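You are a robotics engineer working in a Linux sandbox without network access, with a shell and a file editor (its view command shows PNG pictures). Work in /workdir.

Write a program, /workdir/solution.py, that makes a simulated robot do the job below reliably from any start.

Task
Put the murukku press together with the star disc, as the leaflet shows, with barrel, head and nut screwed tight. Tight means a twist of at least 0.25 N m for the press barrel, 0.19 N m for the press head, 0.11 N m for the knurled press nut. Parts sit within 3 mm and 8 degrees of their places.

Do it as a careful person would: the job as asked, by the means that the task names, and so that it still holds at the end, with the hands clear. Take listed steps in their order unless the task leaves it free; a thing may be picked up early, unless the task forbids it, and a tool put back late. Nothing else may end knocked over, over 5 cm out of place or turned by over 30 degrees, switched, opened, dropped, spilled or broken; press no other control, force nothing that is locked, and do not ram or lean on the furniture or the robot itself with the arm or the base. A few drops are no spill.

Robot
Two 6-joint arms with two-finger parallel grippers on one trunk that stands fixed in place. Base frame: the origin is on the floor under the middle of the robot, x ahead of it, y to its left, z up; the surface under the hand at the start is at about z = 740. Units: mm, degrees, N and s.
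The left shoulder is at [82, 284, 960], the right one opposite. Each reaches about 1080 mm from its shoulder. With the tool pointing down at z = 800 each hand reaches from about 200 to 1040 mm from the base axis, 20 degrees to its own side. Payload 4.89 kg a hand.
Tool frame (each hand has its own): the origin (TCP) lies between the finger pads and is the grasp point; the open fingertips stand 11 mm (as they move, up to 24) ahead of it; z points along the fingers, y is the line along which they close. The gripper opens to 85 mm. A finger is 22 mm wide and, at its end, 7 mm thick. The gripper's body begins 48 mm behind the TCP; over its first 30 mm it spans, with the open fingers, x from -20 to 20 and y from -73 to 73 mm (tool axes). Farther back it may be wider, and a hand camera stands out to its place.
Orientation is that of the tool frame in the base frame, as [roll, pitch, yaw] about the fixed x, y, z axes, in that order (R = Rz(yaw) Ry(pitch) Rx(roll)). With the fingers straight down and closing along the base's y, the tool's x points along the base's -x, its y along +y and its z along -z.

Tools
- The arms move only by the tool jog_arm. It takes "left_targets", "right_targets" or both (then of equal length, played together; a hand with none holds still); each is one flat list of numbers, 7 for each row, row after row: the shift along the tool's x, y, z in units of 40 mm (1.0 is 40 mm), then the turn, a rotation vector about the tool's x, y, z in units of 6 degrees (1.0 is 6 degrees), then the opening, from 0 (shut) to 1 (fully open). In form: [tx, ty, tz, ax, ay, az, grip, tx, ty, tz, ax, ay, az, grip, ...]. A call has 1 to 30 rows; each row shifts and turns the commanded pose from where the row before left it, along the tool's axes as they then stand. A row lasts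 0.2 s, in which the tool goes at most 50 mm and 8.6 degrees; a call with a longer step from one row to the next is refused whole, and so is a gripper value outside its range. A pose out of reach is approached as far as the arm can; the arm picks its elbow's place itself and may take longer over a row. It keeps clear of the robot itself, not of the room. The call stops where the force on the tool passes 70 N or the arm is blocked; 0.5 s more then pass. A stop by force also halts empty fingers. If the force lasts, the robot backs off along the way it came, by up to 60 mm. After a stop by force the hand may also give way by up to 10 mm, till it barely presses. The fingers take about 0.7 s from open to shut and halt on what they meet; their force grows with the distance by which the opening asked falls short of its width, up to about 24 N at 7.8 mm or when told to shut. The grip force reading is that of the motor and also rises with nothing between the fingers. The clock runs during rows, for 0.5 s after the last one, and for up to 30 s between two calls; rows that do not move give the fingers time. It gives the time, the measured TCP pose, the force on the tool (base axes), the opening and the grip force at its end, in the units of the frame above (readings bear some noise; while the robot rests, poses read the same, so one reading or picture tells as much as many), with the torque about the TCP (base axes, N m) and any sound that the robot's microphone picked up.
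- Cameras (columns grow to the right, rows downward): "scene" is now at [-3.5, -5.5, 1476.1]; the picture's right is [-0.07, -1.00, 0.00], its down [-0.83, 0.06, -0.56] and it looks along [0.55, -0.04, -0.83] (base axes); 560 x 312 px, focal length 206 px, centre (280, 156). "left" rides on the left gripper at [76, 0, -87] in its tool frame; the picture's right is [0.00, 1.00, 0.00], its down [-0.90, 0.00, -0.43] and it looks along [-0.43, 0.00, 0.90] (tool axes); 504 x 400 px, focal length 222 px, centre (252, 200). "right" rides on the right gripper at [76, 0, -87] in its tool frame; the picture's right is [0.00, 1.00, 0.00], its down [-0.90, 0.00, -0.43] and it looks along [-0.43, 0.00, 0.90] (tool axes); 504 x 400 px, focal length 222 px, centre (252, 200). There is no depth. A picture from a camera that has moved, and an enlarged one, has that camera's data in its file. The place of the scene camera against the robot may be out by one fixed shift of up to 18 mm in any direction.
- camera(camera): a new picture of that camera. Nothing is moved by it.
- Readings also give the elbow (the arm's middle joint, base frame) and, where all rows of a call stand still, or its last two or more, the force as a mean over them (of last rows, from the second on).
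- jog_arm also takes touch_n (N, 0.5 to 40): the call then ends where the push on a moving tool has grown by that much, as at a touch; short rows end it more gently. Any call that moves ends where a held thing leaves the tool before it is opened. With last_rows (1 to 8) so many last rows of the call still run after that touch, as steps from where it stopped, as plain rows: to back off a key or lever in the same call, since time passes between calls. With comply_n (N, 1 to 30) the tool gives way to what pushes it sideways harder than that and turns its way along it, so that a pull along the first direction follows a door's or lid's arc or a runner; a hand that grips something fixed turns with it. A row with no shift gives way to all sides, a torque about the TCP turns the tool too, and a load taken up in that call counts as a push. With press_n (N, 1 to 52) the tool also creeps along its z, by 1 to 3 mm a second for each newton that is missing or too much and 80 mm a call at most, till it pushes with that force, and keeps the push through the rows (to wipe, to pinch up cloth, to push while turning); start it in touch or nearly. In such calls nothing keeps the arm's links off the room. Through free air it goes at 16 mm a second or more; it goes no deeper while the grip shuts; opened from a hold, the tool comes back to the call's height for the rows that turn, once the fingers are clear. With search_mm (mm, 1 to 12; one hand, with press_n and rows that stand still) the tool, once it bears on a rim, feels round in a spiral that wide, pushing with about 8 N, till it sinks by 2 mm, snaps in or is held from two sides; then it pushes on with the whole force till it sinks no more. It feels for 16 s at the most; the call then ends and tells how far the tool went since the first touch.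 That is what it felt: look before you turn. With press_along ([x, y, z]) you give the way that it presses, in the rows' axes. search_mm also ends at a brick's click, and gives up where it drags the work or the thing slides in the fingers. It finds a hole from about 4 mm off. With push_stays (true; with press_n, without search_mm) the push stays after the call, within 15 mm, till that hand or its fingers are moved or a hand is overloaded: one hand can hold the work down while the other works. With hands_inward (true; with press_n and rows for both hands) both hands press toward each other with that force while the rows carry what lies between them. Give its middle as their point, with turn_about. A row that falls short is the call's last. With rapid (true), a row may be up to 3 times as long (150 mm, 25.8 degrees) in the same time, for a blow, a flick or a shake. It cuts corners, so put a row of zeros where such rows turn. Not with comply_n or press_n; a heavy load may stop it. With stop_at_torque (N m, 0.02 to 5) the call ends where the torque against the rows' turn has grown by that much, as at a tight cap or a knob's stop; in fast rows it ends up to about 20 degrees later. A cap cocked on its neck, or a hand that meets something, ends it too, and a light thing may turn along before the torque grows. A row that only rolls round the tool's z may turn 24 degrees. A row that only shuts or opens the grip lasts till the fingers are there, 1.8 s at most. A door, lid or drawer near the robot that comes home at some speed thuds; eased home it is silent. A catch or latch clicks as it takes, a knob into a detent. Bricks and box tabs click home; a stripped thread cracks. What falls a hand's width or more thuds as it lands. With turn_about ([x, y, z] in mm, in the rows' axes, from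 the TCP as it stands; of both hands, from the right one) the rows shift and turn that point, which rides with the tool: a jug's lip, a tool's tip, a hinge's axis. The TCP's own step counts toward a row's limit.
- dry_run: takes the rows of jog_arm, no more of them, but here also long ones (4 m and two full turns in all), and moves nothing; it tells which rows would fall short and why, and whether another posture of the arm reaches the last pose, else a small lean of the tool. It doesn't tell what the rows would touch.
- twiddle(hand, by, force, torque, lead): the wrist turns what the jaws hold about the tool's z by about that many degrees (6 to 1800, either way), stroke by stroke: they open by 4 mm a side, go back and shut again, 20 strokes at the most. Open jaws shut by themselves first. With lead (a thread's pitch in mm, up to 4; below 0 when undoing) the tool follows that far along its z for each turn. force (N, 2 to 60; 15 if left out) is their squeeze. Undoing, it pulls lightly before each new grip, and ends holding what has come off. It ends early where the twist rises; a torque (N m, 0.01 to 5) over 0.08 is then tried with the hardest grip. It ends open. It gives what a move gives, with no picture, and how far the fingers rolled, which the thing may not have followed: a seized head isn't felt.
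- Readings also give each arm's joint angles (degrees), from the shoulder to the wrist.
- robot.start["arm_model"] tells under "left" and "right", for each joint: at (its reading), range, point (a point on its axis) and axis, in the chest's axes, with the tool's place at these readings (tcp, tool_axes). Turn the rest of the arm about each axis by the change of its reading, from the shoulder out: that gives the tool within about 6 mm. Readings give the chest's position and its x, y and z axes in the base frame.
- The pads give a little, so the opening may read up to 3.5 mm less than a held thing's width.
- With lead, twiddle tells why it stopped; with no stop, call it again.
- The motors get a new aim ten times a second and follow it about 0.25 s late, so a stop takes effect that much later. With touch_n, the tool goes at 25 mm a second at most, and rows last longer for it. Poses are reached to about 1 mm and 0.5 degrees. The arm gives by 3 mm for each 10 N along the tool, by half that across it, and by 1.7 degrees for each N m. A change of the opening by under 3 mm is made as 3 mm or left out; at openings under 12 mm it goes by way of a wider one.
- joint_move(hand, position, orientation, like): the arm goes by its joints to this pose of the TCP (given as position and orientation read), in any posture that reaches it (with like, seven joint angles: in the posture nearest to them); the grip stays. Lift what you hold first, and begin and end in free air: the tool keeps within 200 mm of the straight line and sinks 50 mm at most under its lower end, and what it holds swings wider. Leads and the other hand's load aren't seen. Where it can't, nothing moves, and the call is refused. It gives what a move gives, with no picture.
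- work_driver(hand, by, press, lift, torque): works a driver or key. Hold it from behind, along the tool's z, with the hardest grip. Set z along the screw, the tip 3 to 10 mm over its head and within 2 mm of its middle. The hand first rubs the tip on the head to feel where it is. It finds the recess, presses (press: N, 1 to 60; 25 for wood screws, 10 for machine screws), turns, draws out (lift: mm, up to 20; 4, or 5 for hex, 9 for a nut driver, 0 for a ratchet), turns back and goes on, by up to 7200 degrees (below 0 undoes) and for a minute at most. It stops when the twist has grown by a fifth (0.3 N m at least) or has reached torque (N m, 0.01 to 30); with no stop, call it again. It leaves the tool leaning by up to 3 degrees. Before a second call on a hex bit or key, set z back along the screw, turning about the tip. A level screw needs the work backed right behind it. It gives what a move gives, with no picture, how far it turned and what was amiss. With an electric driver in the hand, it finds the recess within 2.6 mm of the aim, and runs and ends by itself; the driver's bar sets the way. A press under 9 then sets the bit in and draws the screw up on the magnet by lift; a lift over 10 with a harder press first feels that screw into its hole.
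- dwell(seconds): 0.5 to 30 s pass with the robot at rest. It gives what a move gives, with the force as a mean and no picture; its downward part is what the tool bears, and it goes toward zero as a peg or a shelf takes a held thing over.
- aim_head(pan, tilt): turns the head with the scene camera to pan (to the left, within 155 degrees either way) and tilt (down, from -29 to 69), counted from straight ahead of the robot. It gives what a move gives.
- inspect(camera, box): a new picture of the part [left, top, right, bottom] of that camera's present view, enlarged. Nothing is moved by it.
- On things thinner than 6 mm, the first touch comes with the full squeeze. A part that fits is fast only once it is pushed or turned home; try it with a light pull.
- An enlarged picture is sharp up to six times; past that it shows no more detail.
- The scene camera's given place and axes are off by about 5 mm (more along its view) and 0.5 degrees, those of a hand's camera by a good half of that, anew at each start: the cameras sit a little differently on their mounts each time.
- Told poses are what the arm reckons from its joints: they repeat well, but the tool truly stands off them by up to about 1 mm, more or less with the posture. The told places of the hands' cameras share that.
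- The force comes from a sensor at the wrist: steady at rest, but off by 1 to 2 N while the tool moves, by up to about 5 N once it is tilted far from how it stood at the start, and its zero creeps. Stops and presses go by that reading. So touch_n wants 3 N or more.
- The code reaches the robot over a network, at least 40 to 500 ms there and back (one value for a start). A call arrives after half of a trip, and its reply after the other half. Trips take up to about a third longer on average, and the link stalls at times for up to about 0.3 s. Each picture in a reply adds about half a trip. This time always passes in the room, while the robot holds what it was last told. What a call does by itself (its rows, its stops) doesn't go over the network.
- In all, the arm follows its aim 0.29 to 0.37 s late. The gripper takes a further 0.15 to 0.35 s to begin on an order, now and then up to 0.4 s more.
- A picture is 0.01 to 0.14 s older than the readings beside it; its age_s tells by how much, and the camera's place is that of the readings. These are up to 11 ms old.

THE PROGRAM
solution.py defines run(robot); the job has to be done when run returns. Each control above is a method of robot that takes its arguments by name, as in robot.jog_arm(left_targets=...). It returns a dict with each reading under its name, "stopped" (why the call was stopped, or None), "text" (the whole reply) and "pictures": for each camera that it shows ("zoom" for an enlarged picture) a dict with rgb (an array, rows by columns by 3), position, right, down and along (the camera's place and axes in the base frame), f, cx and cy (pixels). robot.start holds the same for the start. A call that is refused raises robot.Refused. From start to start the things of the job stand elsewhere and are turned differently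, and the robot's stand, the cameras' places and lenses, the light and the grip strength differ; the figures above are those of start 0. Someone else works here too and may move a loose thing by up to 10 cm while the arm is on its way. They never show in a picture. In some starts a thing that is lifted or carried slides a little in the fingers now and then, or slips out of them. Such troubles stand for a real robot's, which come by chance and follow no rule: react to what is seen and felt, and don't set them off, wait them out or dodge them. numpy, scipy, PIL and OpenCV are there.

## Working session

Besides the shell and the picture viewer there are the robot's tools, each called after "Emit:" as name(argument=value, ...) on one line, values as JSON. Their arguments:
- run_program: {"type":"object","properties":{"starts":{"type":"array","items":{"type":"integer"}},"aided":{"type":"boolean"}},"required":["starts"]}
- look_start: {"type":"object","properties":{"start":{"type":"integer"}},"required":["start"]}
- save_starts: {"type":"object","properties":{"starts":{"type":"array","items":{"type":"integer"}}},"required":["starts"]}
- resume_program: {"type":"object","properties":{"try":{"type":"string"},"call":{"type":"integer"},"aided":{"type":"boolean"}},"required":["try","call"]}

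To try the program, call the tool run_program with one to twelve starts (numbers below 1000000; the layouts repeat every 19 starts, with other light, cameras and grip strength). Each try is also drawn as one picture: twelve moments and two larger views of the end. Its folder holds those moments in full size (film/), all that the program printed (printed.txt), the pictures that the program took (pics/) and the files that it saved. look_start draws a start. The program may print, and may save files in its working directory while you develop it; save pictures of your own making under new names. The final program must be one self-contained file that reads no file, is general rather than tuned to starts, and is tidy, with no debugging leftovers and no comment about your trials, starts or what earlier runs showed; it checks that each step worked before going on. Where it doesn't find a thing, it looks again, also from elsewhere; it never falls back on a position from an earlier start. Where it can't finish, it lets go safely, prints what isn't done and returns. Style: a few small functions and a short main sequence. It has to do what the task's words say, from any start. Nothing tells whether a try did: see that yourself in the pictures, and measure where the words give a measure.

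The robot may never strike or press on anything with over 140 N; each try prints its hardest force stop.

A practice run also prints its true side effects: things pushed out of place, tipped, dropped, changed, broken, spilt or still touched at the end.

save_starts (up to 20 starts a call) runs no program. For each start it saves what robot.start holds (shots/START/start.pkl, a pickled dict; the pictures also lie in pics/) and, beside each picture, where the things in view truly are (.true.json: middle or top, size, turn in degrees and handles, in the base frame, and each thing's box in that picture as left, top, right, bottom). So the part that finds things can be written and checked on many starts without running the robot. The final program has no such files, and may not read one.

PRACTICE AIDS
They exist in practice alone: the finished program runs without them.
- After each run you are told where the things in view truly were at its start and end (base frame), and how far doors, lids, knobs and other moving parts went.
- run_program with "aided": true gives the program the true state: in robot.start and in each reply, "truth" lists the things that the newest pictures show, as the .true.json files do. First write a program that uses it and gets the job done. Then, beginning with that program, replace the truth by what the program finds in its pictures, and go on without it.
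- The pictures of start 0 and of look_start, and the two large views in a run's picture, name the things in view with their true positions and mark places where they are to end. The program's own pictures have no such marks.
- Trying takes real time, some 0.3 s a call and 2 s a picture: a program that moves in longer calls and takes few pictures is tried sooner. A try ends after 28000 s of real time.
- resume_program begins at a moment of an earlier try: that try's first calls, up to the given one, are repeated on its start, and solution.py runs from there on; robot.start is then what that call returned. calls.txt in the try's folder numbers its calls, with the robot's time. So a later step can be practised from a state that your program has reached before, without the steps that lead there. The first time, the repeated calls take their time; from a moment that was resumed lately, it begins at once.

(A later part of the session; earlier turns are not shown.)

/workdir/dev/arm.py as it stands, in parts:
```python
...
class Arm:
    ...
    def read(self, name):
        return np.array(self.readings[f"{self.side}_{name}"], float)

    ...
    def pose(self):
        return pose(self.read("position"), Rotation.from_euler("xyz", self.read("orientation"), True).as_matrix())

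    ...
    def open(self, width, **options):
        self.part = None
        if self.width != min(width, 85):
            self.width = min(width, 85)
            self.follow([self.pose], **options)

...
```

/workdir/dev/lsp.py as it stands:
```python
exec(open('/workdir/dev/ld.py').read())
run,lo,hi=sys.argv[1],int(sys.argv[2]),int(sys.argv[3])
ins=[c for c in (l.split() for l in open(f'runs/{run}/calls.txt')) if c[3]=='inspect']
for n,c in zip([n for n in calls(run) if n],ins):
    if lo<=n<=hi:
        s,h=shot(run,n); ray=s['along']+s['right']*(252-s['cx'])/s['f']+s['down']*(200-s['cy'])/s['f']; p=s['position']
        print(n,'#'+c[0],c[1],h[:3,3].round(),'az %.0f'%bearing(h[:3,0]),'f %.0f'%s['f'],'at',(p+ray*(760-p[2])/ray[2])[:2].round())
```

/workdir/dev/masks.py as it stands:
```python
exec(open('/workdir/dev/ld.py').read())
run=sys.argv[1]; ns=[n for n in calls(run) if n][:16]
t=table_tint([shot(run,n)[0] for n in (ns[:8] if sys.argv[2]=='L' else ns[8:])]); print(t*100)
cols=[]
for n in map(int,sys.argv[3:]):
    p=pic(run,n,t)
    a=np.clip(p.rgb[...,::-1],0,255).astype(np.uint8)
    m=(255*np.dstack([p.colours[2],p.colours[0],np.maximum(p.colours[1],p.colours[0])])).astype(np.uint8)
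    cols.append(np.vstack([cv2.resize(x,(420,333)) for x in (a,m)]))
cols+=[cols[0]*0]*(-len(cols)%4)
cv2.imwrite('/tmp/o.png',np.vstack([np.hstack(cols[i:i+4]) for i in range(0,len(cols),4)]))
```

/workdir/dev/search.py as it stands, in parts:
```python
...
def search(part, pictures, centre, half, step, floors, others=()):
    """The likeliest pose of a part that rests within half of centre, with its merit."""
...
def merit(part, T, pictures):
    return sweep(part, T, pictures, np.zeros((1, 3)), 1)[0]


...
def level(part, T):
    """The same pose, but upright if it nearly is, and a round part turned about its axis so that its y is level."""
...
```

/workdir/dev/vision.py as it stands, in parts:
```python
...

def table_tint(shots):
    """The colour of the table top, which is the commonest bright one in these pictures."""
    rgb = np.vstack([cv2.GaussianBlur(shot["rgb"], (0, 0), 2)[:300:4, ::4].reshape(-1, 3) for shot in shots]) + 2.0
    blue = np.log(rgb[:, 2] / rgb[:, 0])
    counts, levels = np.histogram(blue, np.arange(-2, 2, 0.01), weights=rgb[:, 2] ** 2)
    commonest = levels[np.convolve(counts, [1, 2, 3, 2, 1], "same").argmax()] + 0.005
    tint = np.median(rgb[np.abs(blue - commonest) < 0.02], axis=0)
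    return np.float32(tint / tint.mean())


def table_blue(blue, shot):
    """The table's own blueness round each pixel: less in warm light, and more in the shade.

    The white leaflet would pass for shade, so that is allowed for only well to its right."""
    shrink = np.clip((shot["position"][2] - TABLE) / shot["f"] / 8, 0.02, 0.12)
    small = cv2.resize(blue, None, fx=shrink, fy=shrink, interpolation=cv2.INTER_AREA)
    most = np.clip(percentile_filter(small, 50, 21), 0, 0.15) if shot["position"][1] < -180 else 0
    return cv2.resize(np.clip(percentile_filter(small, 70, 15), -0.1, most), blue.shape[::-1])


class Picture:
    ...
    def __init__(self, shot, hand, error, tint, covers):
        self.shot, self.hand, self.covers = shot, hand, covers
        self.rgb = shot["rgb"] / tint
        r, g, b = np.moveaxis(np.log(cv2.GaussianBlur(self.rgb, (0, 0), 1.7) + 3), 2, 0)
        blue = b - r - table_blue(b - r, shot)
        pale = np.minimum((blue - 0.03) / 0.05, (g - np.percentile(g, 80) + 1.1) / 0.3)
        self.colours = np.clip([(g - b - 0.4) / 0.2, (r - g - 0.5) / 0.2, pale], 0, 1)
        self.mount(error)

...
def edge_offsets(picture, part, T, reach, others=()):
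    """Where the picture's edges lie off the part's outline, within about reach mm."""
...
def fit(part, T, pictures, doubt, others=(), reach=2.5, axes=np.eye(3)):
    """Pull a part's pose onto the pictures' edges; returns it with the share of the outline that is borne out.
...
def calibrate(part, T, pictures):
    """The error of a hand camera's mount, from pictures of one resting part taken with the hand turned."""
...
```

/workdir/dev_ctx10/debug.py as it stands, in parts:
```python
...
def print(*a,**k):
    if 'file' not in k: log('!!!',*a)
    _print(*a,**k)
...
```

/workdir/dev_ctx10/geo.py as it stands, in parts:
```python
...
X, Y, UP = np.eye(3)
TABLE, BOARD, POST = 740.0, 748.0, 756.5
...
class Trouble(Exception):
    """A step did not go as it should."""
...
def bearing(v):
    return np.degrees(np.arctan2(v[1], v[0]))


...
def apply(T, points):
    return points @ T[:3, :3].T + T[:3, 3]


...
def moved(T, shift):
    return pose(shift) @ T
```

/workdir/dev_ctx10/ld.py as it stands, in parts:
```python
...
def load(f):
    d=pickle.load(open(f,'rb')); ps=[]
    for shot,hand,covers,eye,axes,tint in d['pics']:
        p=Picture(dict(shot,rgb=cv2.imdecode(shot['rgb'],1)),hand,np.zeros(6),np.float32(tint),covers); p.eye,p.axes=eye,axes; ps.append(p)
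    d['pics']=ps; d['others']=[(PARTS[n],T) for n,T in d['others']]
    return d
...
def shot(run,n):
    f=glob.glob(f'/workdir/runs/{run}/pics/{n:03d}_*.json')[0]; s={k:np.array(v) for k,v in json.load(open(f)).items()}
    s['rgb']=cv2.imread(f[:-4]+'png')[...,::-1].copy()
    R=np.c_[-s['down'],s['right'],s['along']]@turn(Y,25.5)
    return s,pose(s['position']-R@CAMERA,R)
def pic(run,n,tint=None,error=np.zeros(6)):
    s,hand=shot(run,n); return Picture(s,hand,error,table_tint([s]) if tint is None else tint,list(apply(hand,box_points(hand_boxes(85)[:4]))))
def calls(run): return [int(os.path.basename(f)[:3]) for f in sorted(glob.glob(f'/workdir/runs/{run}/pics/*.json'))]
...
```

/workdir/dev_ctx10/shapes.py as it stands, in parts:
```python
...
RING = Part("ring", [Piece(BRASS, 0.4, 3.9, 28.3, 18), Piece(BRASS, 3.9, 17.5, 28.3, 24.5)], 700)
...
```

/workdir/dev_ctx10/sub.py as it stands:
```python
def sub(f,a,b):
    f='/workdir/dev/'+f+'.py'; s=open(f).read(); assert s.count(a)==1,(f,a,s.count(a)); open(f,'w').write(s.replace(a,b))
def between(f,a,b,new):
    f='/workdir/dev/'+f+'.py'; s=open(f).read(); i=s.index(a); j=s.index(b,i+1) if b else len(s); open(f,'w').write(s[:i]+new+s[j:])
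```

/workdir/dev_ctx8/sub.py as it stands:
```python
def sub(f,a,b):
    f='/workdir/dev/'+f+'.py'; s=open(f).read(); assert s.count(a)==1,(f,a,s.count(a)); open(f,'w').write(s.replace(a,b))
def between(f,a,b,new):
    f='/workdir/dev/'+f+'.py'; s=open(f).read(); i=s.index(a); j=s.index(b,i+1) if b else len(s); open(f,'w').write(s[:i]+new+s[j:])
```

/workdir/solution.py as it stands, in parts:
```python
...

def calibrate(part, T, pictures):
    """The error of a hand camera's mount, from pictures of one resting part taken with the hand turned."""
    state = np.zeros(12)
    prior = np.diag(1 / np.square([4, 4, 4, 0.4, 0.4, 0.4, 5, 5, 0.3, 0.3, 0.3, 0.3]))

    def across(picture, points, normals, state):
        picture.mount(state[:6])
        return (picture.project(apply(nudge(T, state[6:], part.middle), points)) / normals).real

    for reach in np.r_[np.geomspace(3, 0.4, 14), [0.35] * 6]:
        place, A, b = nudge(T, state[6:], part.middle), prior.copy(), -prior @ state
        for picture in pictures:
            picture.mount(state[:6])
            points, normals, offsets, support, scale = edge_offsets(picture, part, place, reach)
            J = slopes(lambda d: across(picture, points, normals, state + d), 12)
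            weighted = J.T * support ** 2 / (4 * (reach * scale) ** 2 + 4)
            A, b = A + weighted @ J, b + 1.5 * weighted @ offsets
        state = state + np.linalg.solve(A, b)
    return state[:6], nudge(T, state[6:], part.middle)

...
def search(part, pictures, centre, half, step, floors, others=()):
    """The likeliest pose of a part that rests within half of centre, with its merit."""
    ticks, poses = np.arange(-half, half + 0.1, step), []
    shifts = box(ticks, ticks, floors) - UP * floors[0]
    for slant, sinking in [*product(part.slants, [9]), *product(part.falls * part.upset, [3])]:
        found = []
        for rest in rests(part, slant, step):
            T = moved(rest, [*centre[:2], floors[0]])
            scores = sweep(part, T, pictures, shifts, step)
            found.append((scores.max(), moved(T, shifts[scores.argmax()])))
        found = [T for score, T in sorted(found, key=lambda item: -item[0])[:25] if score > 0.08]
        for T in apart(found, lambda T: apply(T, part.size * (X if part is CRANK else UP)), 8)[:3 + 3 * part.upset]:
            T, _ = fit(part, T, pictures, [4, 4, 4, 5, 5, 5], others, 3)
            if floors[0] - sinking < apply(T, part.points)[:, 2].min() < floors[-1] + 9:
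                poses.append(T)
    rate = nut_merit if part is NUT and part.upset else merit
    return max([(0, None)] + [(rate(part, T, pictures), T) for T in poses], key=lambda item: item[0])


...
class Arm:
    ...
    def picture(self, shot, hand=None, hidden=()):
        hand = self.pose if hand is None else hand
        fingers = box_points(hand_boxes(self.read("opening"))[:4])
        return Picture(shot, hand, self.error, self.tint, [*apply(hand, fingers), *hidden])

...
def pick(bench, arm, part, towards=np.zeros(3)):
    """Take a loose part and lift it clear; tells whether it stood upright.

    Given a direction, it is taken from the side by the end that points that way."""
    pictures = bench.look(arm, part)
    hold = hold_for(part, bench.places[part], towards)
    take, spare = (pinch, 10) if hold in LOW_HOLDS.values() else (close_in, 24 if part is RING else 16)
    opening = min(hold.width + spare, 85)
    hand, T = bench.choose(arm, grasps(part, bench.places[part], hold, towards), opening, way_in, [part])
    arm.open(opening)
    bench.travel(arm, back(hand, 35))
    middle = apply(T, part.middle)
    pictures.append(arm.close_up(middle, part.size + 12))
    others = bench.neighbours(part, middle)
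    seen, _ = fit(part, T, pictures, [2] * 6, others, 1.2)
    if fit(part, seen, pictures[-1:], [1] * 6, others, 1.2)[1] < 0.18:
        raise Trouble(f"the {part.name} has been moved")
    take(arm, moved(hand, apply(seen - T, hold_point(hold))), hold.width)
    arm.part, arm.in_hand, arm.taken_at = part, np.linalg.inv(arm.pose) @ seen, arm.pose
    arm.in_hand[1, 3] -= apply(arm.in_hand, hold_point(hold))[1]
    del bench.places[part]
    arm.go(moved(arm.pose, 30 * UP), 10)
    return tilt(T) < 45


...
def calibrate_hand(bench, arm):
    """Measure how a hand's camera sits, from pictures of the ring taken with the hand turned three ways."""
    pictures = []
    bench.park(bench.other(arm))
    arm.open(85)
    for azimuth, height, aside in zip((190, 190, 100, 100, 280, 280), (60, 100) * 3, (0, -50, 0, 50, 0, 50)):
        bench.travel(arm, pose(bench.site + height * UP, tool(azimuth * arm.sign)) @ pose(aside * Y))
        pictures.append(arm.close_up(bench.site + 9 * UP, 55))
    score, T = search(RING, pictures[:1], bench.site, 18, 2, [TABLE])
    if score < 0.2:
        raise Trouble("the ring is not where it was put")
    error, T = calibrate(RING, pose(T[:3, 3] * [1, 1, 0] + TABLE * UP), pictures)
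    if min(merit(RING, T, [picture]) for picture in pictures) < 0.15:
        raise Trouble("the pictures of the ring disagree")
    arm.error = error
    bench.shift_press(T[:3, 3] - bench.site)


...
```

```bash
cd /workdir && cat > /tmp/t2.py <<'E'
import glob,re,os,pickle,cv2,numpy as np
rows={}
for d in glob.glob('/workdir/shots/*')+glob.glob('/workdir/runs/*_start*'):
    k=int(re.findall(r'\d+',os.path.basename(d))[-1]) if 'shots' in d else int(re.findall(r'start(\d+)',d)[0])
    f=f'{d}/pics/000_scene.png'
    if k in rows or not os.path.exists(f): continue
    rgb=np.asarray(pickle.load(open(d+'/start.pkl','rb'))['pictures']['scene']['rgb']) if 'shots' in d else cv2.imread(f)[...,::-1]
    m=np.median(rgb.reshape(-1,3),0)+1.; rows[k]=(np.log(m[2]/m[0]),np.log(m[1]**2/m[0]/m[2])/2,m.mean())
print(len(rows), sorted(k for k in rows if k<1000))
for i in range(3):
    o=sorted(rows,key=lambda k:rows[k][i]); print([(k,round(rows[k][i],2)) for k in o[:5]+o[-5:]])
E
python /tmp/t2.py; cat > /tmp/t3.py <<'E'
exec(open('/workdir/dev/ld.py').read())
for run,nums in (('064_start102',[86,88,91,93,96,98]),('064_start102',[68,71,73,76,79,81])):
    px=np.vstack([cv2.GaussianBlur(shot(run,n)[0]['rgb'].astype(np.float32),(0,0),2)[::3,::3].reshape(-1,3) for n in nums])
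    px=px[np.log(px[:,1]+1)-np.log(px[:,2]+1)<np.median(np.log(px[:,1]+1)-np.log(px[:,2]+1))+.1]
    for lo in (8,12,16,22,30,40,50,60,70,80,90,100,110,120,130,140):
        s=px[(px[:,1]>lo)&(px[:,1]<lo*1.15)]
        if len(s)>20: m=np.median(s,0); print(lo,len(s),m,round(np.log(m[2]/m[0]),3),round(np.log(m[2]/m[1]),3))
    print()
E
python /tmp/t3.py
```

```text
169 [0, 1, 2, 3, 4, 5, 6, 7, 8, 9, 10, 11, 12, 13, 14, 15, 16, 17, 18, 53, 54, 55, 56, 57, 58, 59, 60, 61, 62, 63, 64, 65, 66, 67, 68, 69, 70, 71, 72, 73, 74, 75, 76, 77, 78, 79, 80, 81, 82, 83, 84, 85, 86, 87, 88, 89, 90, 91, 92, 93, 94, 95, 96, 97, 98, 99, 100, 101, 102]
[(83, np.float64(-0.35)), (5096, np.float64(-0.29)), (63, np.float64(-0.24)), (70, np.float64(-0.24)), (5058, np.float64(-0.19)), (14, np.float64(0.13)), (5070, np.float64(0.15)), (5090, np.float64(0.16)), (76, np.float64(0.17)), (0, np.float64(0.17))]
[(83, np.float64(-0.08)), (5045, np.float64(-0.04)), (5084, np.float64(-0.03)), (5004, np.float64(-0.03)), (5050, np.float64(-0.03)), (5012, np.float64(0.06)), (8, np.float64(0.07)), (82, np.float64(0.07)), (5017, np.float64(0.07)), (5096, np.float64(0.07))]
[(82, np.float64(73.67)), (5019, np.float64(76.33)), (75, np.float64(76.33)), (63, np.float64(78.67)), (5039, np.float64(80.0)), (87, np.float64(115.67)), (16, np.float64(116.67)), (1, np.float64(118.33)), (102, np.float64(121.0)), (5044, np.float64(123.0))]
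22 1836 [ 8.7 24.  35.4] 1.403 0.389
30 1462 [13.  31.8 46. ] 1.263 0.37
40 2609 [20.6 43.3 57.7] 1.03 0.286
50 3150 [26.8 53.7 71.2] 0.976 0.282
60 7909 [34.1 65.6 85. ] 0.913 0.258
70 18476 [40.5 76.2 98.4] 0.887 0.256
80 18046 [ 45.7  84.9 109.7] 0.876 0.257
90 16924 [ 53.2  97.1 125.1] 0.855 0.253
100 24116 [ 59.9 108.  138.2] 0.837 0.247
110 26307 [ 65.9 118.  150.9] 0.829 0.246
120 13623 [ 69.2 123.6 157.8] 0.824 0.244
130 2706 [ 76.4 135.7 173.8] 0.822 0.247
140 483 [ 79.4 141.4 180.4] 0.821 0.244

16 100 [19.8 18.2 17.1] -0.145 -0.06
22 896 [25.6 24.6 23.7] -0.076 -0.037
30 513 [34.3 32.9 30.3] -0.124 -0.08
40 1225 [45.8 43.3 40.1] -0.133 -0.078
50 2874 [56.5 53.7 50.3] -0.117 -0.067
60 6793 [69.1 65.8 61.1] -0.123 -0.073
70 7602 [78.7 74.7 69.3] -0.128 -0.075
80 9638 [91.5 86.8 80.1] -0.133 -0.08
90 17976 [103.6  98.   90.1] -0.14 -0.084
100 39771 [113.7 107.6  99.2] -0.136 -0.081
110 30309 [122.5 116.4 108. ] -0.126 -0.075
120 18967 [134.4 127.7 119. ] -0.121 -0.071
130 8095 [140.5 134.1 125.9] -0.11 -0.063
140 769 [148.2 142.5 136.8] -0.08 -0.041
```

```bash
cd /workdir && cat > dev/t_mount.py <<'E'
exec(open('/workdir/dev/ld.py').read())
import re
from multiprocessing import Pool
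def one(run):
    out=[]
    try:
        ns=[n for n in calls(run) if n]
        cal=[]
        for n in ns[17:70]:
            s,h=shot(run,n)
            if abs(h[2,3]-800)<2.5 and abs(abs(bearing(h[:3,0]))-170)<1.5 and 540<s['f']<600: cal.append(n)
        for n in cal[:2]:
            i=ns.index(n); s,h=shot(run,n); side=int(bearing(h[:3,0])>0)
            t=table_tint([shot(run,k)[0] for k in ns[8*side:8*side+8]])
            ps=[pic(run,k,t) for k in ns[i:i+6]]
            sc,T=search(RING,ps[:1],h[:3,3]*[1,1,0]+TABLE*UP,18,2,[TABLE])
            if T is None: out.append((run,side,None)); continue
            e,T2=calibrate(RING,pose(T[:3,3]*[1,1,0]+TABLE*UP),ps)
            out.append((run,side,sc,T[2,3]-TABLE,e,min(merit(RING,T2,[p]) for p in ps)))
    except Exception as x: out.append((run,-1,None))
    return out
runs={}
for d in sorted(glob.glob('/workdir/runs/*_start*')):
    if os.path.exists(d+'/pics/000_left.png'): runs[int(re.findall(r'start(\d+)',d)[0])]=os.path.basename(d)
res=sum(Pool(2).map(one,list(runs.values())),[])
print([r[:2] for r in res if r[2] is None]); res=[r for r in res if r[2] is not None]
print(len(res)); print('z',np.sort([r[3] for r in res]))
E_=np.array([r[4] for r in res]); print('sd',E_.std(0)*10,'min',E_.min(0),'max',E_.max(0))
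print('score',[(r[0],r[1],round(r[2],2)) for r in sorted(res,key=lambda r:r[2])[:6]])
print('merit',[(r[0],r[1],round(r[5],2)) for r in sorted(res,key=lambda r:r[5])[:6]])
E
timeout 570 python dev/t_mount.py
```

```text
[('053_start53', -1), ('053_start64', -1), ('059_start56', -1), ('059_start60', -1), ('061_start78', 1), ('062_start83', 1), ('062_start87', -1), ('063_start89', -1), ('063_start90', 0), ('063_start92', 1), ('064_start101', -1), ('064_start95', -1), ('064_start98', -1)]
78
z [-8.7 -8.6 -7.5 -6.9 -6.4 -6.2 -5.4 -5.3 -5.2 -4.9 -4.4 -4.2 -4.2 -4.1 -3.9 -3.8 -3.7 -3.5 -3.2 -3.2 -3.1 -2.9 -2.8 -2.4 -2.3 -2.2 -2.1 -1.9 -1.8 -1.8 -1.3 -1.1 -1.1 -1.  -1.  -0.9 -0.8 -0.7 -0.6
 -0.5 -0.4 -0.4 -0.2 -0.2 -0.2 -0.1 -0.1  0.1  0.1  0.1  0.3  0.5  0.5  0.5  0.7  0.9  1.4  1.4  1.5  1.6  1.7  1.7  1.8  2.   2.   2.1  2.4  2.8  3.6  3.7  3.8  4.1  4.3  4.4  5.2  5.3  5.8  6.5]
sd [23.2 18.2 34.   2.   2.   2.4] min [-5.7 -5.7 -8.3 -0.4 -0.5 -0.5] max [4.9 3.2 6.8 0.4 0.7 0.5]
score [('064_start102', 1, np.float64(0.36)), ('059_start68', 0, np.float64(0.54)), ('060_start72', 1, np.float64(0.54)), ('063_start91', 0, np.float64(0.57)), ('059_start62', 0, np.float64(0.58)), ('059_start68', 1, np.float64(0.59))]
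merit [('064_start102', 1, np.float64(0.17)), ('063_start88', 1, np.float64(0.18)), ('063_start91', 0, np.float64(0.41)), ('063_start91', 1, np.float64(0.44)), ('053_start54', 0, np.float64(0.45)), ('060_start76', 0, np.float64(0.47))]
```

```bash
cd /workdir && for r in 063_start88 063_start90 063_start92; do python dev/lsp.py $r 50 110 | awk '$0 ~ /80[01]\.|84[01]\.|799/' | head -14; echo; done; cat dev/t_survey.py; ls dev
```

```text
68 #59 80.9 [516. -10. 801.] az -170 f 573 at [510. -11.]
71 #61 82.4 [523. -58. 840.] az -170 f 704 at [511. -14.]
73 #63 86.0 [517. -11. 800.] az 100 f 570 at [516.  -4.]
76 #65 87.5 [566.  -1. 840.] az 100 f 704 at [519.  -5.]
79 #67 93.2 [515. -10. 800.] az -80 f 570 at [517. -17.]
81 #69 94.7 [466. -20. 840.] az -80 f 705 at [513. -17.]
86 #73 104.3 [514.  -9. 801.] az 170 f 573 at [508.  -9.]
88 #75 105.8 [505. -59. 841.] az 170 f 704 at [509. -12.]
91 #77 109.2 [515. -11. 800.] az -100 f 568 at [513. -18.]
93 #79 110.7 [464.  -3. 841.] az -100 f 700 at [510. -16.]
96 #81 116.3 [516. -10. 801.] az 80 f 573 at [517.  -5.]
98 #83 117.8 [565. -20. 841.] az 80 f 700 at [520.  -6.]

69 #59 86.3 [725.  35. 801.] az 170 f 570 at [719.  36.]
71 #61 88.0 [718. -14. 840.] az 170 f 700 at [720.  33.]
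74 #63 91.4 [725.  33. 801.] az -100 f 571 at [724.  28.]
76 #65 93.1 [676.  43. 841.] az -100 f 700 at [721.  30.]
79 #67 98.8 [727.  34. 801.] az 80 f 571 at [728.  41.]
81 #69 100.5 [776.  26. 840.] az 80 f 704 at [731.  40.]
86 #73 109.7 [726.  35. 800.] az -170 f 571 at [721.  34.]
88 #75 111.4 [735. -13. 841.] az -170 f 704 at [722.  32.]
91 #77 115.0 [728.  36. 800.] az 100 f 570 at [726.  41.]
93 #79 116.7 [776.  44. 841.] az 100 f 704 at [729.  41.]
96 #81 122.6 [725.  34. 800.] az -80 f 570 at [727.  28.]
98 #83 124.3 [677.  26. 840.] az -80 f 700 at [724.  29.]

69 #59 84.2 [473.  34. 800.] az -170 f 573 at [467.  33.]
71 #61 85.8 [481. -15. 840.] az -170 f 704 at [469.  30.]
74 #63 89.4 [476.  33. 800.] az 100 f 570 at [473.  40.]
76 #65 91.0 [524.  42. 840.] az 100 f 705 at [476.  39.]
79 #67 96.8 [472.  32. 800.] az -80 f 571 at [474.  26.]
81 #69 98.5 [423.  23. 841.] az -80 f 704 at [471.  27.]
86 #73 108.2 [474.  34. 801.] az 170 f 571 at [468.  35.]
88 #75 109.8 [466. -16. 840.] az 170 f 700 at [469.  31.]
91 #77 113.3 [474.  32. 800.] az -100 f 570 at [473.  26.]
96 #81 120.6 [477.  33. 800.] az 80 f 571 at [477.  39.]
98 #83 122.2 [525.  24. 841.] az 80 f 704 at [480.  37.]

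exec(open('/workdir/dev/ld.py').read())
import time
cv2.setNumThreads(1)
TN={'ring':'press ring','star disc':'star disc','barrel':'press barrel','piston':'press piston','head':'press head','crank':'press crank','washer':'press washer','nut':'knurled press nut','grip':'crank grip'}
_finds=finds
def finds(p,*a):
    for i in _finds(p,*a): F.append((p,*i)); yield i
for d in sys.argv[1:]:
    run=os.path.basename(d); L=LAY[int(run.split('start')[1])%19]; views=survey_views(run); out=[]; F=[]; t0=time.time()
    ns=[n for n in calls(run) if n]; tints=[table_tint([shot(run,n)[0] for n in q]) for q in (ns[:8],ns[8:16])]
    s,T=search(LEAFLET,[pic(run,ns[16],tints[0]),*views[0][:2]],(880,150),200,5,[TABLE+5]); b=Bench.__new__(Bench); b.refuted=[]; b.places={LEAFLET:T} if s>.1 else {}
    b.update(LOOSE,views,0)
    for thing in LOOSE:
        if thing not in b.places: out.append(thing.name[:2]+' MISSING'); continue
        if thing.name not in TN: out.append('' if abs(np.linalg.norm(b.middle(thing)-L['star disc']['centre'])-90)<15 else 'SPARE!'); continue
        c=L.get(TN[thing.name],{}).get('centre') or np.add(L['star disc']['centre'],[90,-50,0]); ok=lambda U:np.linalg.norm((apply(U,thing.middle)-c)[:2])<20
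        g=max([0]+[v for p,v,U in F if p is thing and ok(U)]); w=max([0]+[v for p,v,U in F if p is thing and not ok(U) and not any(overlap(p,U,q,V) for q,V in b.places.items() if q is not LEAFLET)])
        out.append('%s %2.0f/%-2.0f%s'%(thing.name[:2],100*g,100*w,'!' if not ok(b.places[thing]) else '?' if g<1.4*w else ' '))
    print(run[:3],run[9:],*['%.2f'%np.log(t[2]/t[0]) for t in tints],'le %.2f %.0f'%(s,apply(T,LEAFLET.middle)[0]-L.get('murukku press leaflet',{'centre':[0]})['centre'][0]),*out,'%.0fs'%(time.time()-t0),flush=True)
arm.py
bench.py
cal.pkl
casts.py
d1.py
debug.py
drop.py
e1.py
e10.py
e11.py
e12.py
e13.py
e14.py
e15.py
e16.py
e2.py
e3.py
e4.py
e5.py
e6.py
e7.py
e8.py
e9.py
fake.py
fit.pkl
geo.py
hands.py
ins.sh
layouts.pkl
ld.py
lib0.py
lsp.py
m0.py
masks.py
off.py
proof.py
raw.py
reach.py
search.py
see.py
shapes.py
show.py
steps.py
sub.py
t_mount.py
t_nut.py
t_nut2.py
t_survey.py
tile.py
vision.py
viz.py
x1.py
x2.py
```

```bash
cd /workdir && python dev/masks.py 063_start88 R 86 91 93 96 && cat > /tmp/t.py <<'E'
exec(open('/workdir/dev/ld.py').read())
for run in ('063_start88','064_start102'):
    ns=[n for n in calls(run) if n][:16]
    t=table_tint([shot(run,n)[0] for n in ns[8:]])
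    ps=[pic(run,n,t) for n in [86,88,91,93,96,98]]
    sc,T=search(RING,ps[:1],ps[0].hand[:3,3]*[1,1,0]+TABLE*UP,18,2,[TABLE])
    e,T2=calibrate(RING,pose(T[:3,3]*[1,1,0]+TABLE*UP),ps)
    print(e,[round(float(merit(RING,T2,[p])),2) for p in ps],[round(float(fit(RING,T2,[p],[.2]*6,reach=.5)[1]),2) for p in ps])
    for d in (1,2,3,5,10): print(d,[round(float(merit(RING,moved(T2,d*X),[p])),2) for p in ps],[round(float(edge_offsets(p,RING,moved(T2,d*X),.5)[3].mean()),2) for p in ps])
    print([round(float(edge_offsets(p,RING,T2,.5)[3].mean()),2) for p in ps])
E
python /tmp/t.py
```

```text
[116.9 100.7  82.4]
[-1.6 -4.2  1.7  0.  -0.2 -0.2] [0.62, 0.6, 0.31, 0.26, 0.2, 0.18] [0.54, 0.55, 0.32, 0.32, 0.26, 0.29]
1 [0.52, 0.48, 0.26, 0.21, 0.22, 0.2] [0.47, 0.48, 0.34, 0.34, 0.33, 0.3]
2 [0.35, 0.32, 0.2, 0.19, 0.32, 0.24] [0.39, 0.36, 0.31, 0.31, 0.38, 0.33]
3 [0.27, 0.26, 0.12, 0.19, 0.42, 0.34] [0.34, 0.33, 0.27, 0.29, 0.42, 0.37]
5 [0.16, 0.2, 0.1, 0.1, 0.18, 0.26] [0.29, 0.28, 0.22, 0.25, 0.32, 0.32]
10 [0.04, 0.05, 0.02, 0.0, 0.07, 0.09] [0.21, 0.19, 0.17, 0.19, 0.24, 0.23]
[0.56, 0.58, 0.36, 0.36, 0.3, 0.32]
[ 1.8 -2.5 -6.6  0.1  0.5 -0.5] [0.35, 0.24, 0.17, 0.36, 0.23, 0.23] [0.62, 0.61, 0.59, 0.61, 0.61, 0.59]
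1 [0.29, 0.2, 0.13, 0.2, 0.13, 0.11] [0.51, 0.49, 0.47, 0.46, 0.46, 0.44]
2 [0.19, 0.14, 0.07, 0.13, 0.06, 0.05] [0.39, 0.36, 0.33, 0.32, 0.31, 0.32]
3 [0.14, 0.12, 0.07, 0.08, 0.07, 0.01] [0.35, 0.32, 0.29, 0.29, 0.28, 0.27]
5 [0.11, 0.09, 0.06, 0.03, 0.0, 0.01] [0.28, 0.26, 0.28, 0.23, 0.27, 0.23]
10 [0.01, 0.0, 0.0, 0.0, 0.0, 0.0] [0.2, 0.17, 0.17, 0.15, 0.18, 0.15]
[0.64, 0.63, 0.61, 0.62, 0.63, 0.61]
```

View /tmp/o.png

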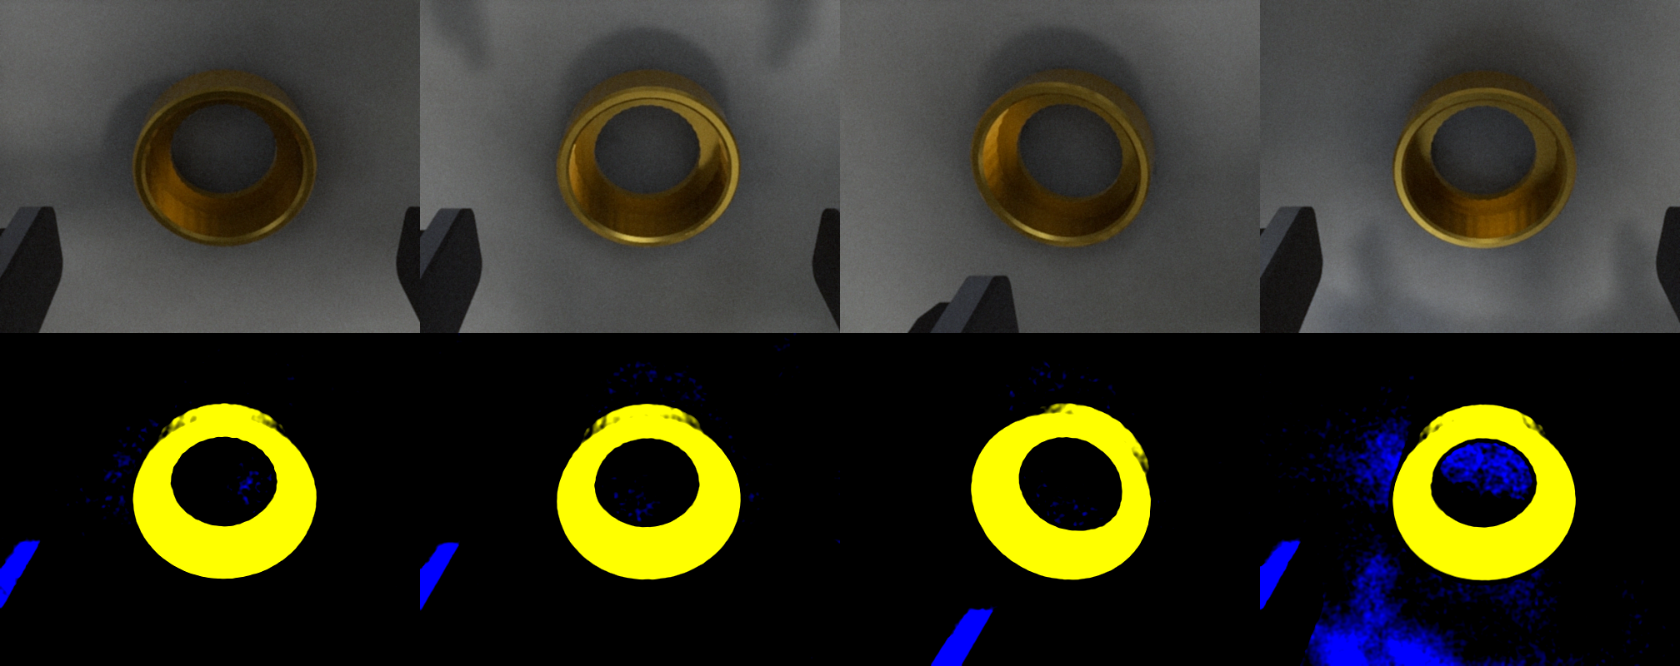

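```bash
cd /workdir && cp -r dev dev_ctx11 && cp solution.py solution_064.py && python - <<'E'
exec(open('dev/sub.py').read())
sub('vision','''def calibrate(part, T, pictures):
    """The error of a hand camera's mount, from pictures of one resting part taken with the hand turned."""
    state = np.zeros(12)
''','''def calibrate(part, places, pictures):
    """The error of a hand camera's mount, from where a part on the table seems to be with the hand turned."""
    terms = np.vstack([np.c_[-picture.hand[:3, :3], X, Y] for picture in pictures])
    seen = np.ravel([T[:3, 3] - TABLE * UP for T in places])
    rough = np.linalg.pinv(terms) @ seen
    if np.abs(terms @ rough - seen).max() > 3:
        raise Trouble(f"the pictures of the {part.name} disagree")
    state, T = np.r_[rough[:3], np.zeros(9)], pose([*rough[3:], TABLE])
''')
sub('steps','''    score, T = search(RING, pictures[:1], bench.site, 18, 2, [TABLE])
    if score < 0.2:
        raise Trouble("the ring is not where it was put")
    error, T = calibrate(RING, pose(T[:3, 3] * [1, 1, 0] + TABLE * UP), pictures)
    if min(merit(RING, T, [picture]) for picture in pictures) < 0.15:
        raise Trouble("the pictures of the ring disagree")
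    arm.error = error
''','''    scores, places = zip(*(search(RING, [picture], bench.site, 24, 2, [TABLE]) for picture in pictures))
    if min(scores) < 0.1:
        raise Trouble("the ring is not where it was put")
    arm.error, T = calibrate(RING, places, pictures)
''')
sub('search','''    for slant, sinking in [*product(part.slants, [9]), *product(part.falls * part.upset, [3])]:''','''    play = 16 if part is RING else 9  # the ring is sought before the cameras are calibrated
    for slant, sinking in [*product(part.slants, [play]), *product(part.falls * part.upset, [3])]:''')
sub('search','''< floors[-1] + 9:''','''< floors[-1] + play:''')
sub('hands','''    take(arm, moved(hand, apply(seen - T''','''    if not arm.error.any():  # an uncalibrated camera misjudges heights
        seen = moved(seen, UP * (TABLE - apply(seen, part.points)[:, 2].min()))
    take(arm, moved(hand, apply(seen - T''')
E
cat dev/geo.py dev/shapes.py | head -230
```

```text
"""Puts the murukku press together: ring, star disc, barrel, piston, head, crank, washer, nut and grip.

The parts are found by fitting their outlines to pictures from the hands' cameras. Each one is lowered into its
place by sight and touch, and is then looked at. Threads are tightened against the other hand, to a measured twist.
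"""
from collections import namedtuple
from functools import lru_cache
from itertools import product

import cv2
import numpy as np
from scipy.ndimage import percentile_filter
from scipy.spatial.transform import Rotation

X, Y, UP = np.eye(3)
TABLE, BOARD, POST = 740.0, 748.0, 756.5
CAMERA, FRAME, FOCAL = np.array([76, 0, -87]), np.array([504, 400]), 222


class Trouble(Exception):
    """A step did not go as it should."""


# ---------------------------------------------------------------- geometry

def unit(v):
    return v / np.linalg.norm(v, axis=-1, keepdims=True)


def turn(axis, degrees=1.0):
    return Rotation.from_rotvec(np.multiply(axis, np.radians(degrees))).as_matrix()


def rotvec(R):
    return np.degrees(Rotation.from_matrix(R).as_rotvec())


def bearing(v):
    return np.degrees(np.arctan2(v[1], v[0]))


def pose(p=(0, 0, 0), R=np.eye(3)):
    T = np.eye(4)
    T[:3, :3], T[:3, 3] = R, p
    return T


def apply(T, points):
    return points @ T[:3, :3].T + T[:3, 3]


def tilt(T):
    return np.degrees(np.arccos(np.clip(T[2, 2], -1, 1)))


def tool(azimuth, lean=0.0):
    """Tool axes with the camera towards azimuth; a positive lean points the fingers that way."""
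    return turn(UP, azimuth) @ np.diag([1.0, -1.0, -1.0]) @ turn(Y, lean)


def fingertip(width):
    """How far the fingertips stand ahead of the TCP at this opening."""
    return np.sqrt(57.15 ** 2 - (width / 2 - 6) ** 2) - 32.97


def box(x, y, z):
    return np.array([[a, b, c] for a in x for b in y for c in z], float)


def in_work_area(points):
    return np.all((points[..., :2] > [130, -620]) & (points[..., :2] < [960, 500]), axis=-1)


def moved(T, shift):
    return pose(shift) @ T

# ---------------------------------------------------------------- the parts

class Outline:
    """A circle (given its radius) or a polygon round the origin, as evenly spaced points."""

    def __init__(self, shape, spacing):
        if np.isscalar(shape):
            angles = np.linspace(0, 2 * np.pi, 90, endpoint=False)
            shape = shape * np.c_[np.cos(angles), np.sin(angles)]
        corners = np.array([*shape, shape[0]]) @ [1, 1j]
        run = np.r_[0, np.cumsum(np.abs(np.diff(corners)))]
        at = np.linspace(0, run[-1], max(16, int(run[-1] / spacing)), endpoint=False) + 0.4
        self.points = np.interp(at, run, corners)
        self.along = np.interp(at + 0.3, run, corners) - np.interp(at - 0.3, run, corners)
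        self.along /= np.abs(self.along)
        self.size = np.abs(self.points).max()
        order = np.argsort(np.angle(self.points))
        self.polar = np.angle(self.points[order]), np.abs(self.points[order])

    def beyond(self, xy):
        return np.abs(xy) - np.interp(np.angle(xy), *self.polar)


class Piece:
    """An outline drawn up from height low to high, perhaps with a hole through it."""

    def __init__(self, colour, low, high, outer, hole=None, x=0.0, spacing=2.0):
        self.colour, self.low, self.high, self.x, self.spacing = colour, low, high, x, spacing
        self.raised = lambda rise: Piece(colour, low + rise, high + rise, outer, hole, x, spacing)
        self.outer = Outline(outer, spacing)
        self.hole = None if hole is None else Outline(hole, spacing / 1.5)
        rims = [(o, z) for o in (self.outer, self.hole) if o for z in {low, high}]
        self.points = np.vstack([np.c_[o.points.real + x, o.points.imag, 0 * o.points.real + z] for o, z in rims])
        self.along = np.vstack([np.c_[o.along.real, o.along.imag, 0 * o.along.real] for o, _ in rims])
        face = np.outer(np.arange(1, 0.3, -22 / self.outer.size), self.outer.points[::4]).ravel() + x
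        levels = np.linspace(low, high, int(np.ceil((high - low) / 10)) + 1)
        self.cloud = np.array([[p.real, p.imag, z] for p in face for z in levels])

    def sides(self, eye):
        """Points on the side contours, as seen from eye."""
        o = self.outer
        facing = ((eye[0] - self.x + 1j * eye[1] - o.points) / o.along).imag
        i = np.flatnonzero(facing * np.roll(facing, -1) < 0)
        j = (i + 1) % len(facing)
        xy = (o.points[i] * facing[j] - o.points[j] * facing[i]) / (facing[j] - facing[i])
        heights = np.arange(self.low + 1, self.high - 0.9, self.spacing)
        return np.array([[p.real + self.x, p.imag, z] for p in xy for z in heights]).reshape(-1, 3)

    def hides(self, points, eye):
        ray = unit(eye - points)
        bounds = (np.array([[self.low + 0.1], [self.high - 0.1]]) - points[:, 2]) / (ray[:, 2] + 1e-9)
        near, far = np.maximum(bounds.min(0), 0.3), np.minimum(bounds.max(0), 600)
        start, step = points[:, :2] @ [1, 1j] - self.x, ray[:, :2] @ [1, 1j]
        closest = np.clip(-(start / step).real, near, far)
        xy = start + step * np.array([near, closest, far])
        hidden = (far > near) & (self.outer.beyond(xy).min(0) < -0.3)
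        return hidden & (self.hole.beyond(xy).max(0) > 0.3) if self.hole else hidden


class Part:
    """Pieces on a common axis z, with the origin at the middle of the part's foot.

    patch is the least area that shows its colour; slants and falls are the turns in which it may lie at first
    and after a mishap; period is the turn about its axis after which it looks the same (0 if it is round)."""

    def __init__(self, name, pieces, patch, slants=(0 * Y,), falls=(), period=0, shiny=False):
        self.name, self.pieces, self.patch, self.period = name, pieces, patch, period
        self.slants, self.falls, self.upset = slants, falls, False
        self.colour, self.shiny, self.cloud = pieces[0].colour, shiny, np.vstack([piece.cloud for piece in pieces])
        self.points = np.vstack([piece.points for piece in pieces])
        _, same, count = np.unique(self.points, axis=0, return_inverse=True, return_counts=True)
        self.seamless = count[same.ravel()] == 1
        self.middle = (self.points.min(0) + self.points.max(0)) / 2
        self.size = np.linalg.norm(self.points - self.middle, axis=1).max()

    def edges(self, T, eye, others=()):
        """Visible edge points, their directions (both in the part's frame) and colours."""
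        sides = [piece.sides(apply(np.linalg.inv(T), eye)) for piece in self.pieces]
        points = np.vstack([self.points, *sides])
        along = np.vstack([piece.along for piece in self.pieces] + [UP + 0 * side for side in sides])
        counts = [len(piece.points) for piece in self.pieces] + [len(side) for side in sides]
        colours = np.repeat([piece.colour for piece in self.pieces] * 2, counts)
        seen = np.r_[self.seamless, np.ones(len(points) - len(self.points), bool)]
        for part, place in [(self, T), *others]:
            back = np.linalg.inv(place)
            for piece in part.pieces:
                seen &= ~piece.hides(apply(back @ T, points), apply(back, eye))
        return points[seen], along[seen], colours[seen]


BRASS, RED, PALE = range(3)
STAR = [((9.5, 4.6)[k % 2] * turn(UP, 30 * k)[:2, 0]) for k in range(12)]
ARM = [(59.6, 2.5), (58, 5.6), (55.3, 6.8), (12, 10.8), (-6.5, 10.8), (-9.7, 9.5), (-10.8, 6.5)]
ARM = ARM + [(x, -y) for x, y in reversed(ARM)]

SHEET = [(-150, -210), (150, -210), (150, 210), (-150, 210)]

RING = Part("ring", [Piece(BRASS, 0.4, 3.9, 28.3, 18), Piece(BRASS, 3.9, 17.5, 28.3, 24.5)], 700)
DISC = Part("star disc", [Piece(BRASS, 0, 2, 23.5, STAR)], 800, period=60)
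BARREL = Part("barrel", [Piece(PALE, 0, 90, 23.8, 22.7)], 1900, (0 * Y, 90 * Y), shiny=True)
PISTON = Part("piston", [Piece(PALE, 1, 18, 20.4), Piece(PALE, 18, 30, 8)], 600, (0 * Y, 20 * Y), (90 * Y, 136 * Y))
HEAD = Part("head", [Piece(BRASS, 0, 12, 28.3, 24.5), Piece(BRASS, 12, 16, 28.3), Piece(BRASS, 16, 25, 10.3),
                     Piece(PALE, 25, 62, 6.5), Piece(PALE, 62, 66, 11), Piece(PALE, 66, 77.7, 4.9),
                     Piece(PALE, 77.7, 90, 2.9)], 700, (0 * Y, 109 * Y))
CRANK = Part("crank", [Piece(PALE, 0, 12, ARM, 5.25), Piece(PALE, 12, 37.7, 3, x=51.7)], 500,
             falls=(93 * X, -93 * X, -157 * Y), period=360)
WASHER = Part("washer", [Piece(PALE, 1.7, 1.7, 9, 3.6, spacing=1.5)], 70)
NUT = Part("nut", [Piece(BRASS, 0.4, 11, 10.9), Piece(BRASS, 15.7, 15.7, 8.4)], 180, falls=(90 * Y, 158 * Y, 180 * Y))
GRIP = Part("grip", [Piece(RED, 0.4, 28, 8.8, 3.5)], 120, falls=(90 * Y,))
SPARES = [Part("spare disc", [Piece(PALE, 2, 2, 23.5)], 800) for _ in range(2)]
LEAFLET = Part("leaflet", [Piece(PALE, 0, 0, SHEET, spacing=8)], 0, (-60 * Y,))
```

```bash
cd /workdir && python - <<'E'
exec(open('dev/sub.py').read())
s=open('dev/vision.py').read()
a=s.index('def table_tint'); b=s.index('def table_blue')
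s=s[:a]+'''def balance(rgb, tint):
    return np.maximum((np.float32(rgb) - tint[3]) / tint[:3] + tint[3], 0)


def table_tint(shots):
    """The colour of the table top, which is the commonest bright one, and the camera's black level.

    The black level matters only under a strong cast; it is the one that leaves most of the table grey."""
    def greyness(tint):
        r, _, b = np.log(balance(rgb, tint) + 3).T
        return np.mean(np.abs(b - r) < 0.02)

    rgb = np.vstack([cv2.GaussianBlur(shot["rgb"], (0, 0), 2)[:300:4, ::4].reshape(-1, 3) for shot in shots]) + 0.0
    blue = np.log((rgb[:, 2] + 2) / (rgb[:, 0] + 2))
    counts, levels = np.histogram(blue, np.arange(-2, 2, 0.01), weights=rgb[:, 2] ** 2)
    commonest = levels[np.convolve(counts, [1, 2, 3, 2, 1], "same").argmax()] + 0.005
    colour = np.median(rgb[np.abs(blue - commonest) < 0.02], axis=0) + 2
    blacks = [0] if -0.6 < commonest < 0.2 else range(-24, 25, 3)
    return max((np.float32([*(colour - black) / np.mean(colour - black), black]) for black in blacks), key=greyness)


'''+s[b:]
open('dev/vision.py','w').write(s)
sub('vision','self.rgb = shot["rgb"] / tint','self.rgb = balance(shot["rgb"], tint)')
sub('vision','''        self.colours = np.clip([(g - b - 0.4) / 0.2, (r - g - 0.5) / 0.2, pale], 0, 1)''','''        glare = shot["rgb"][..., 2] > 250
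        self.colours = np.clip([(g - b - 0.4) / 0.2, (r - g - 0.5) / 0.2, np.maximum(pale, glare)], 0, 1)''')
E
python dev/masks.py 064_start102 R 86 91 96 98 19 20 23 26
```

```text
[   66.5   104.3   129.2 -2400. ]
```

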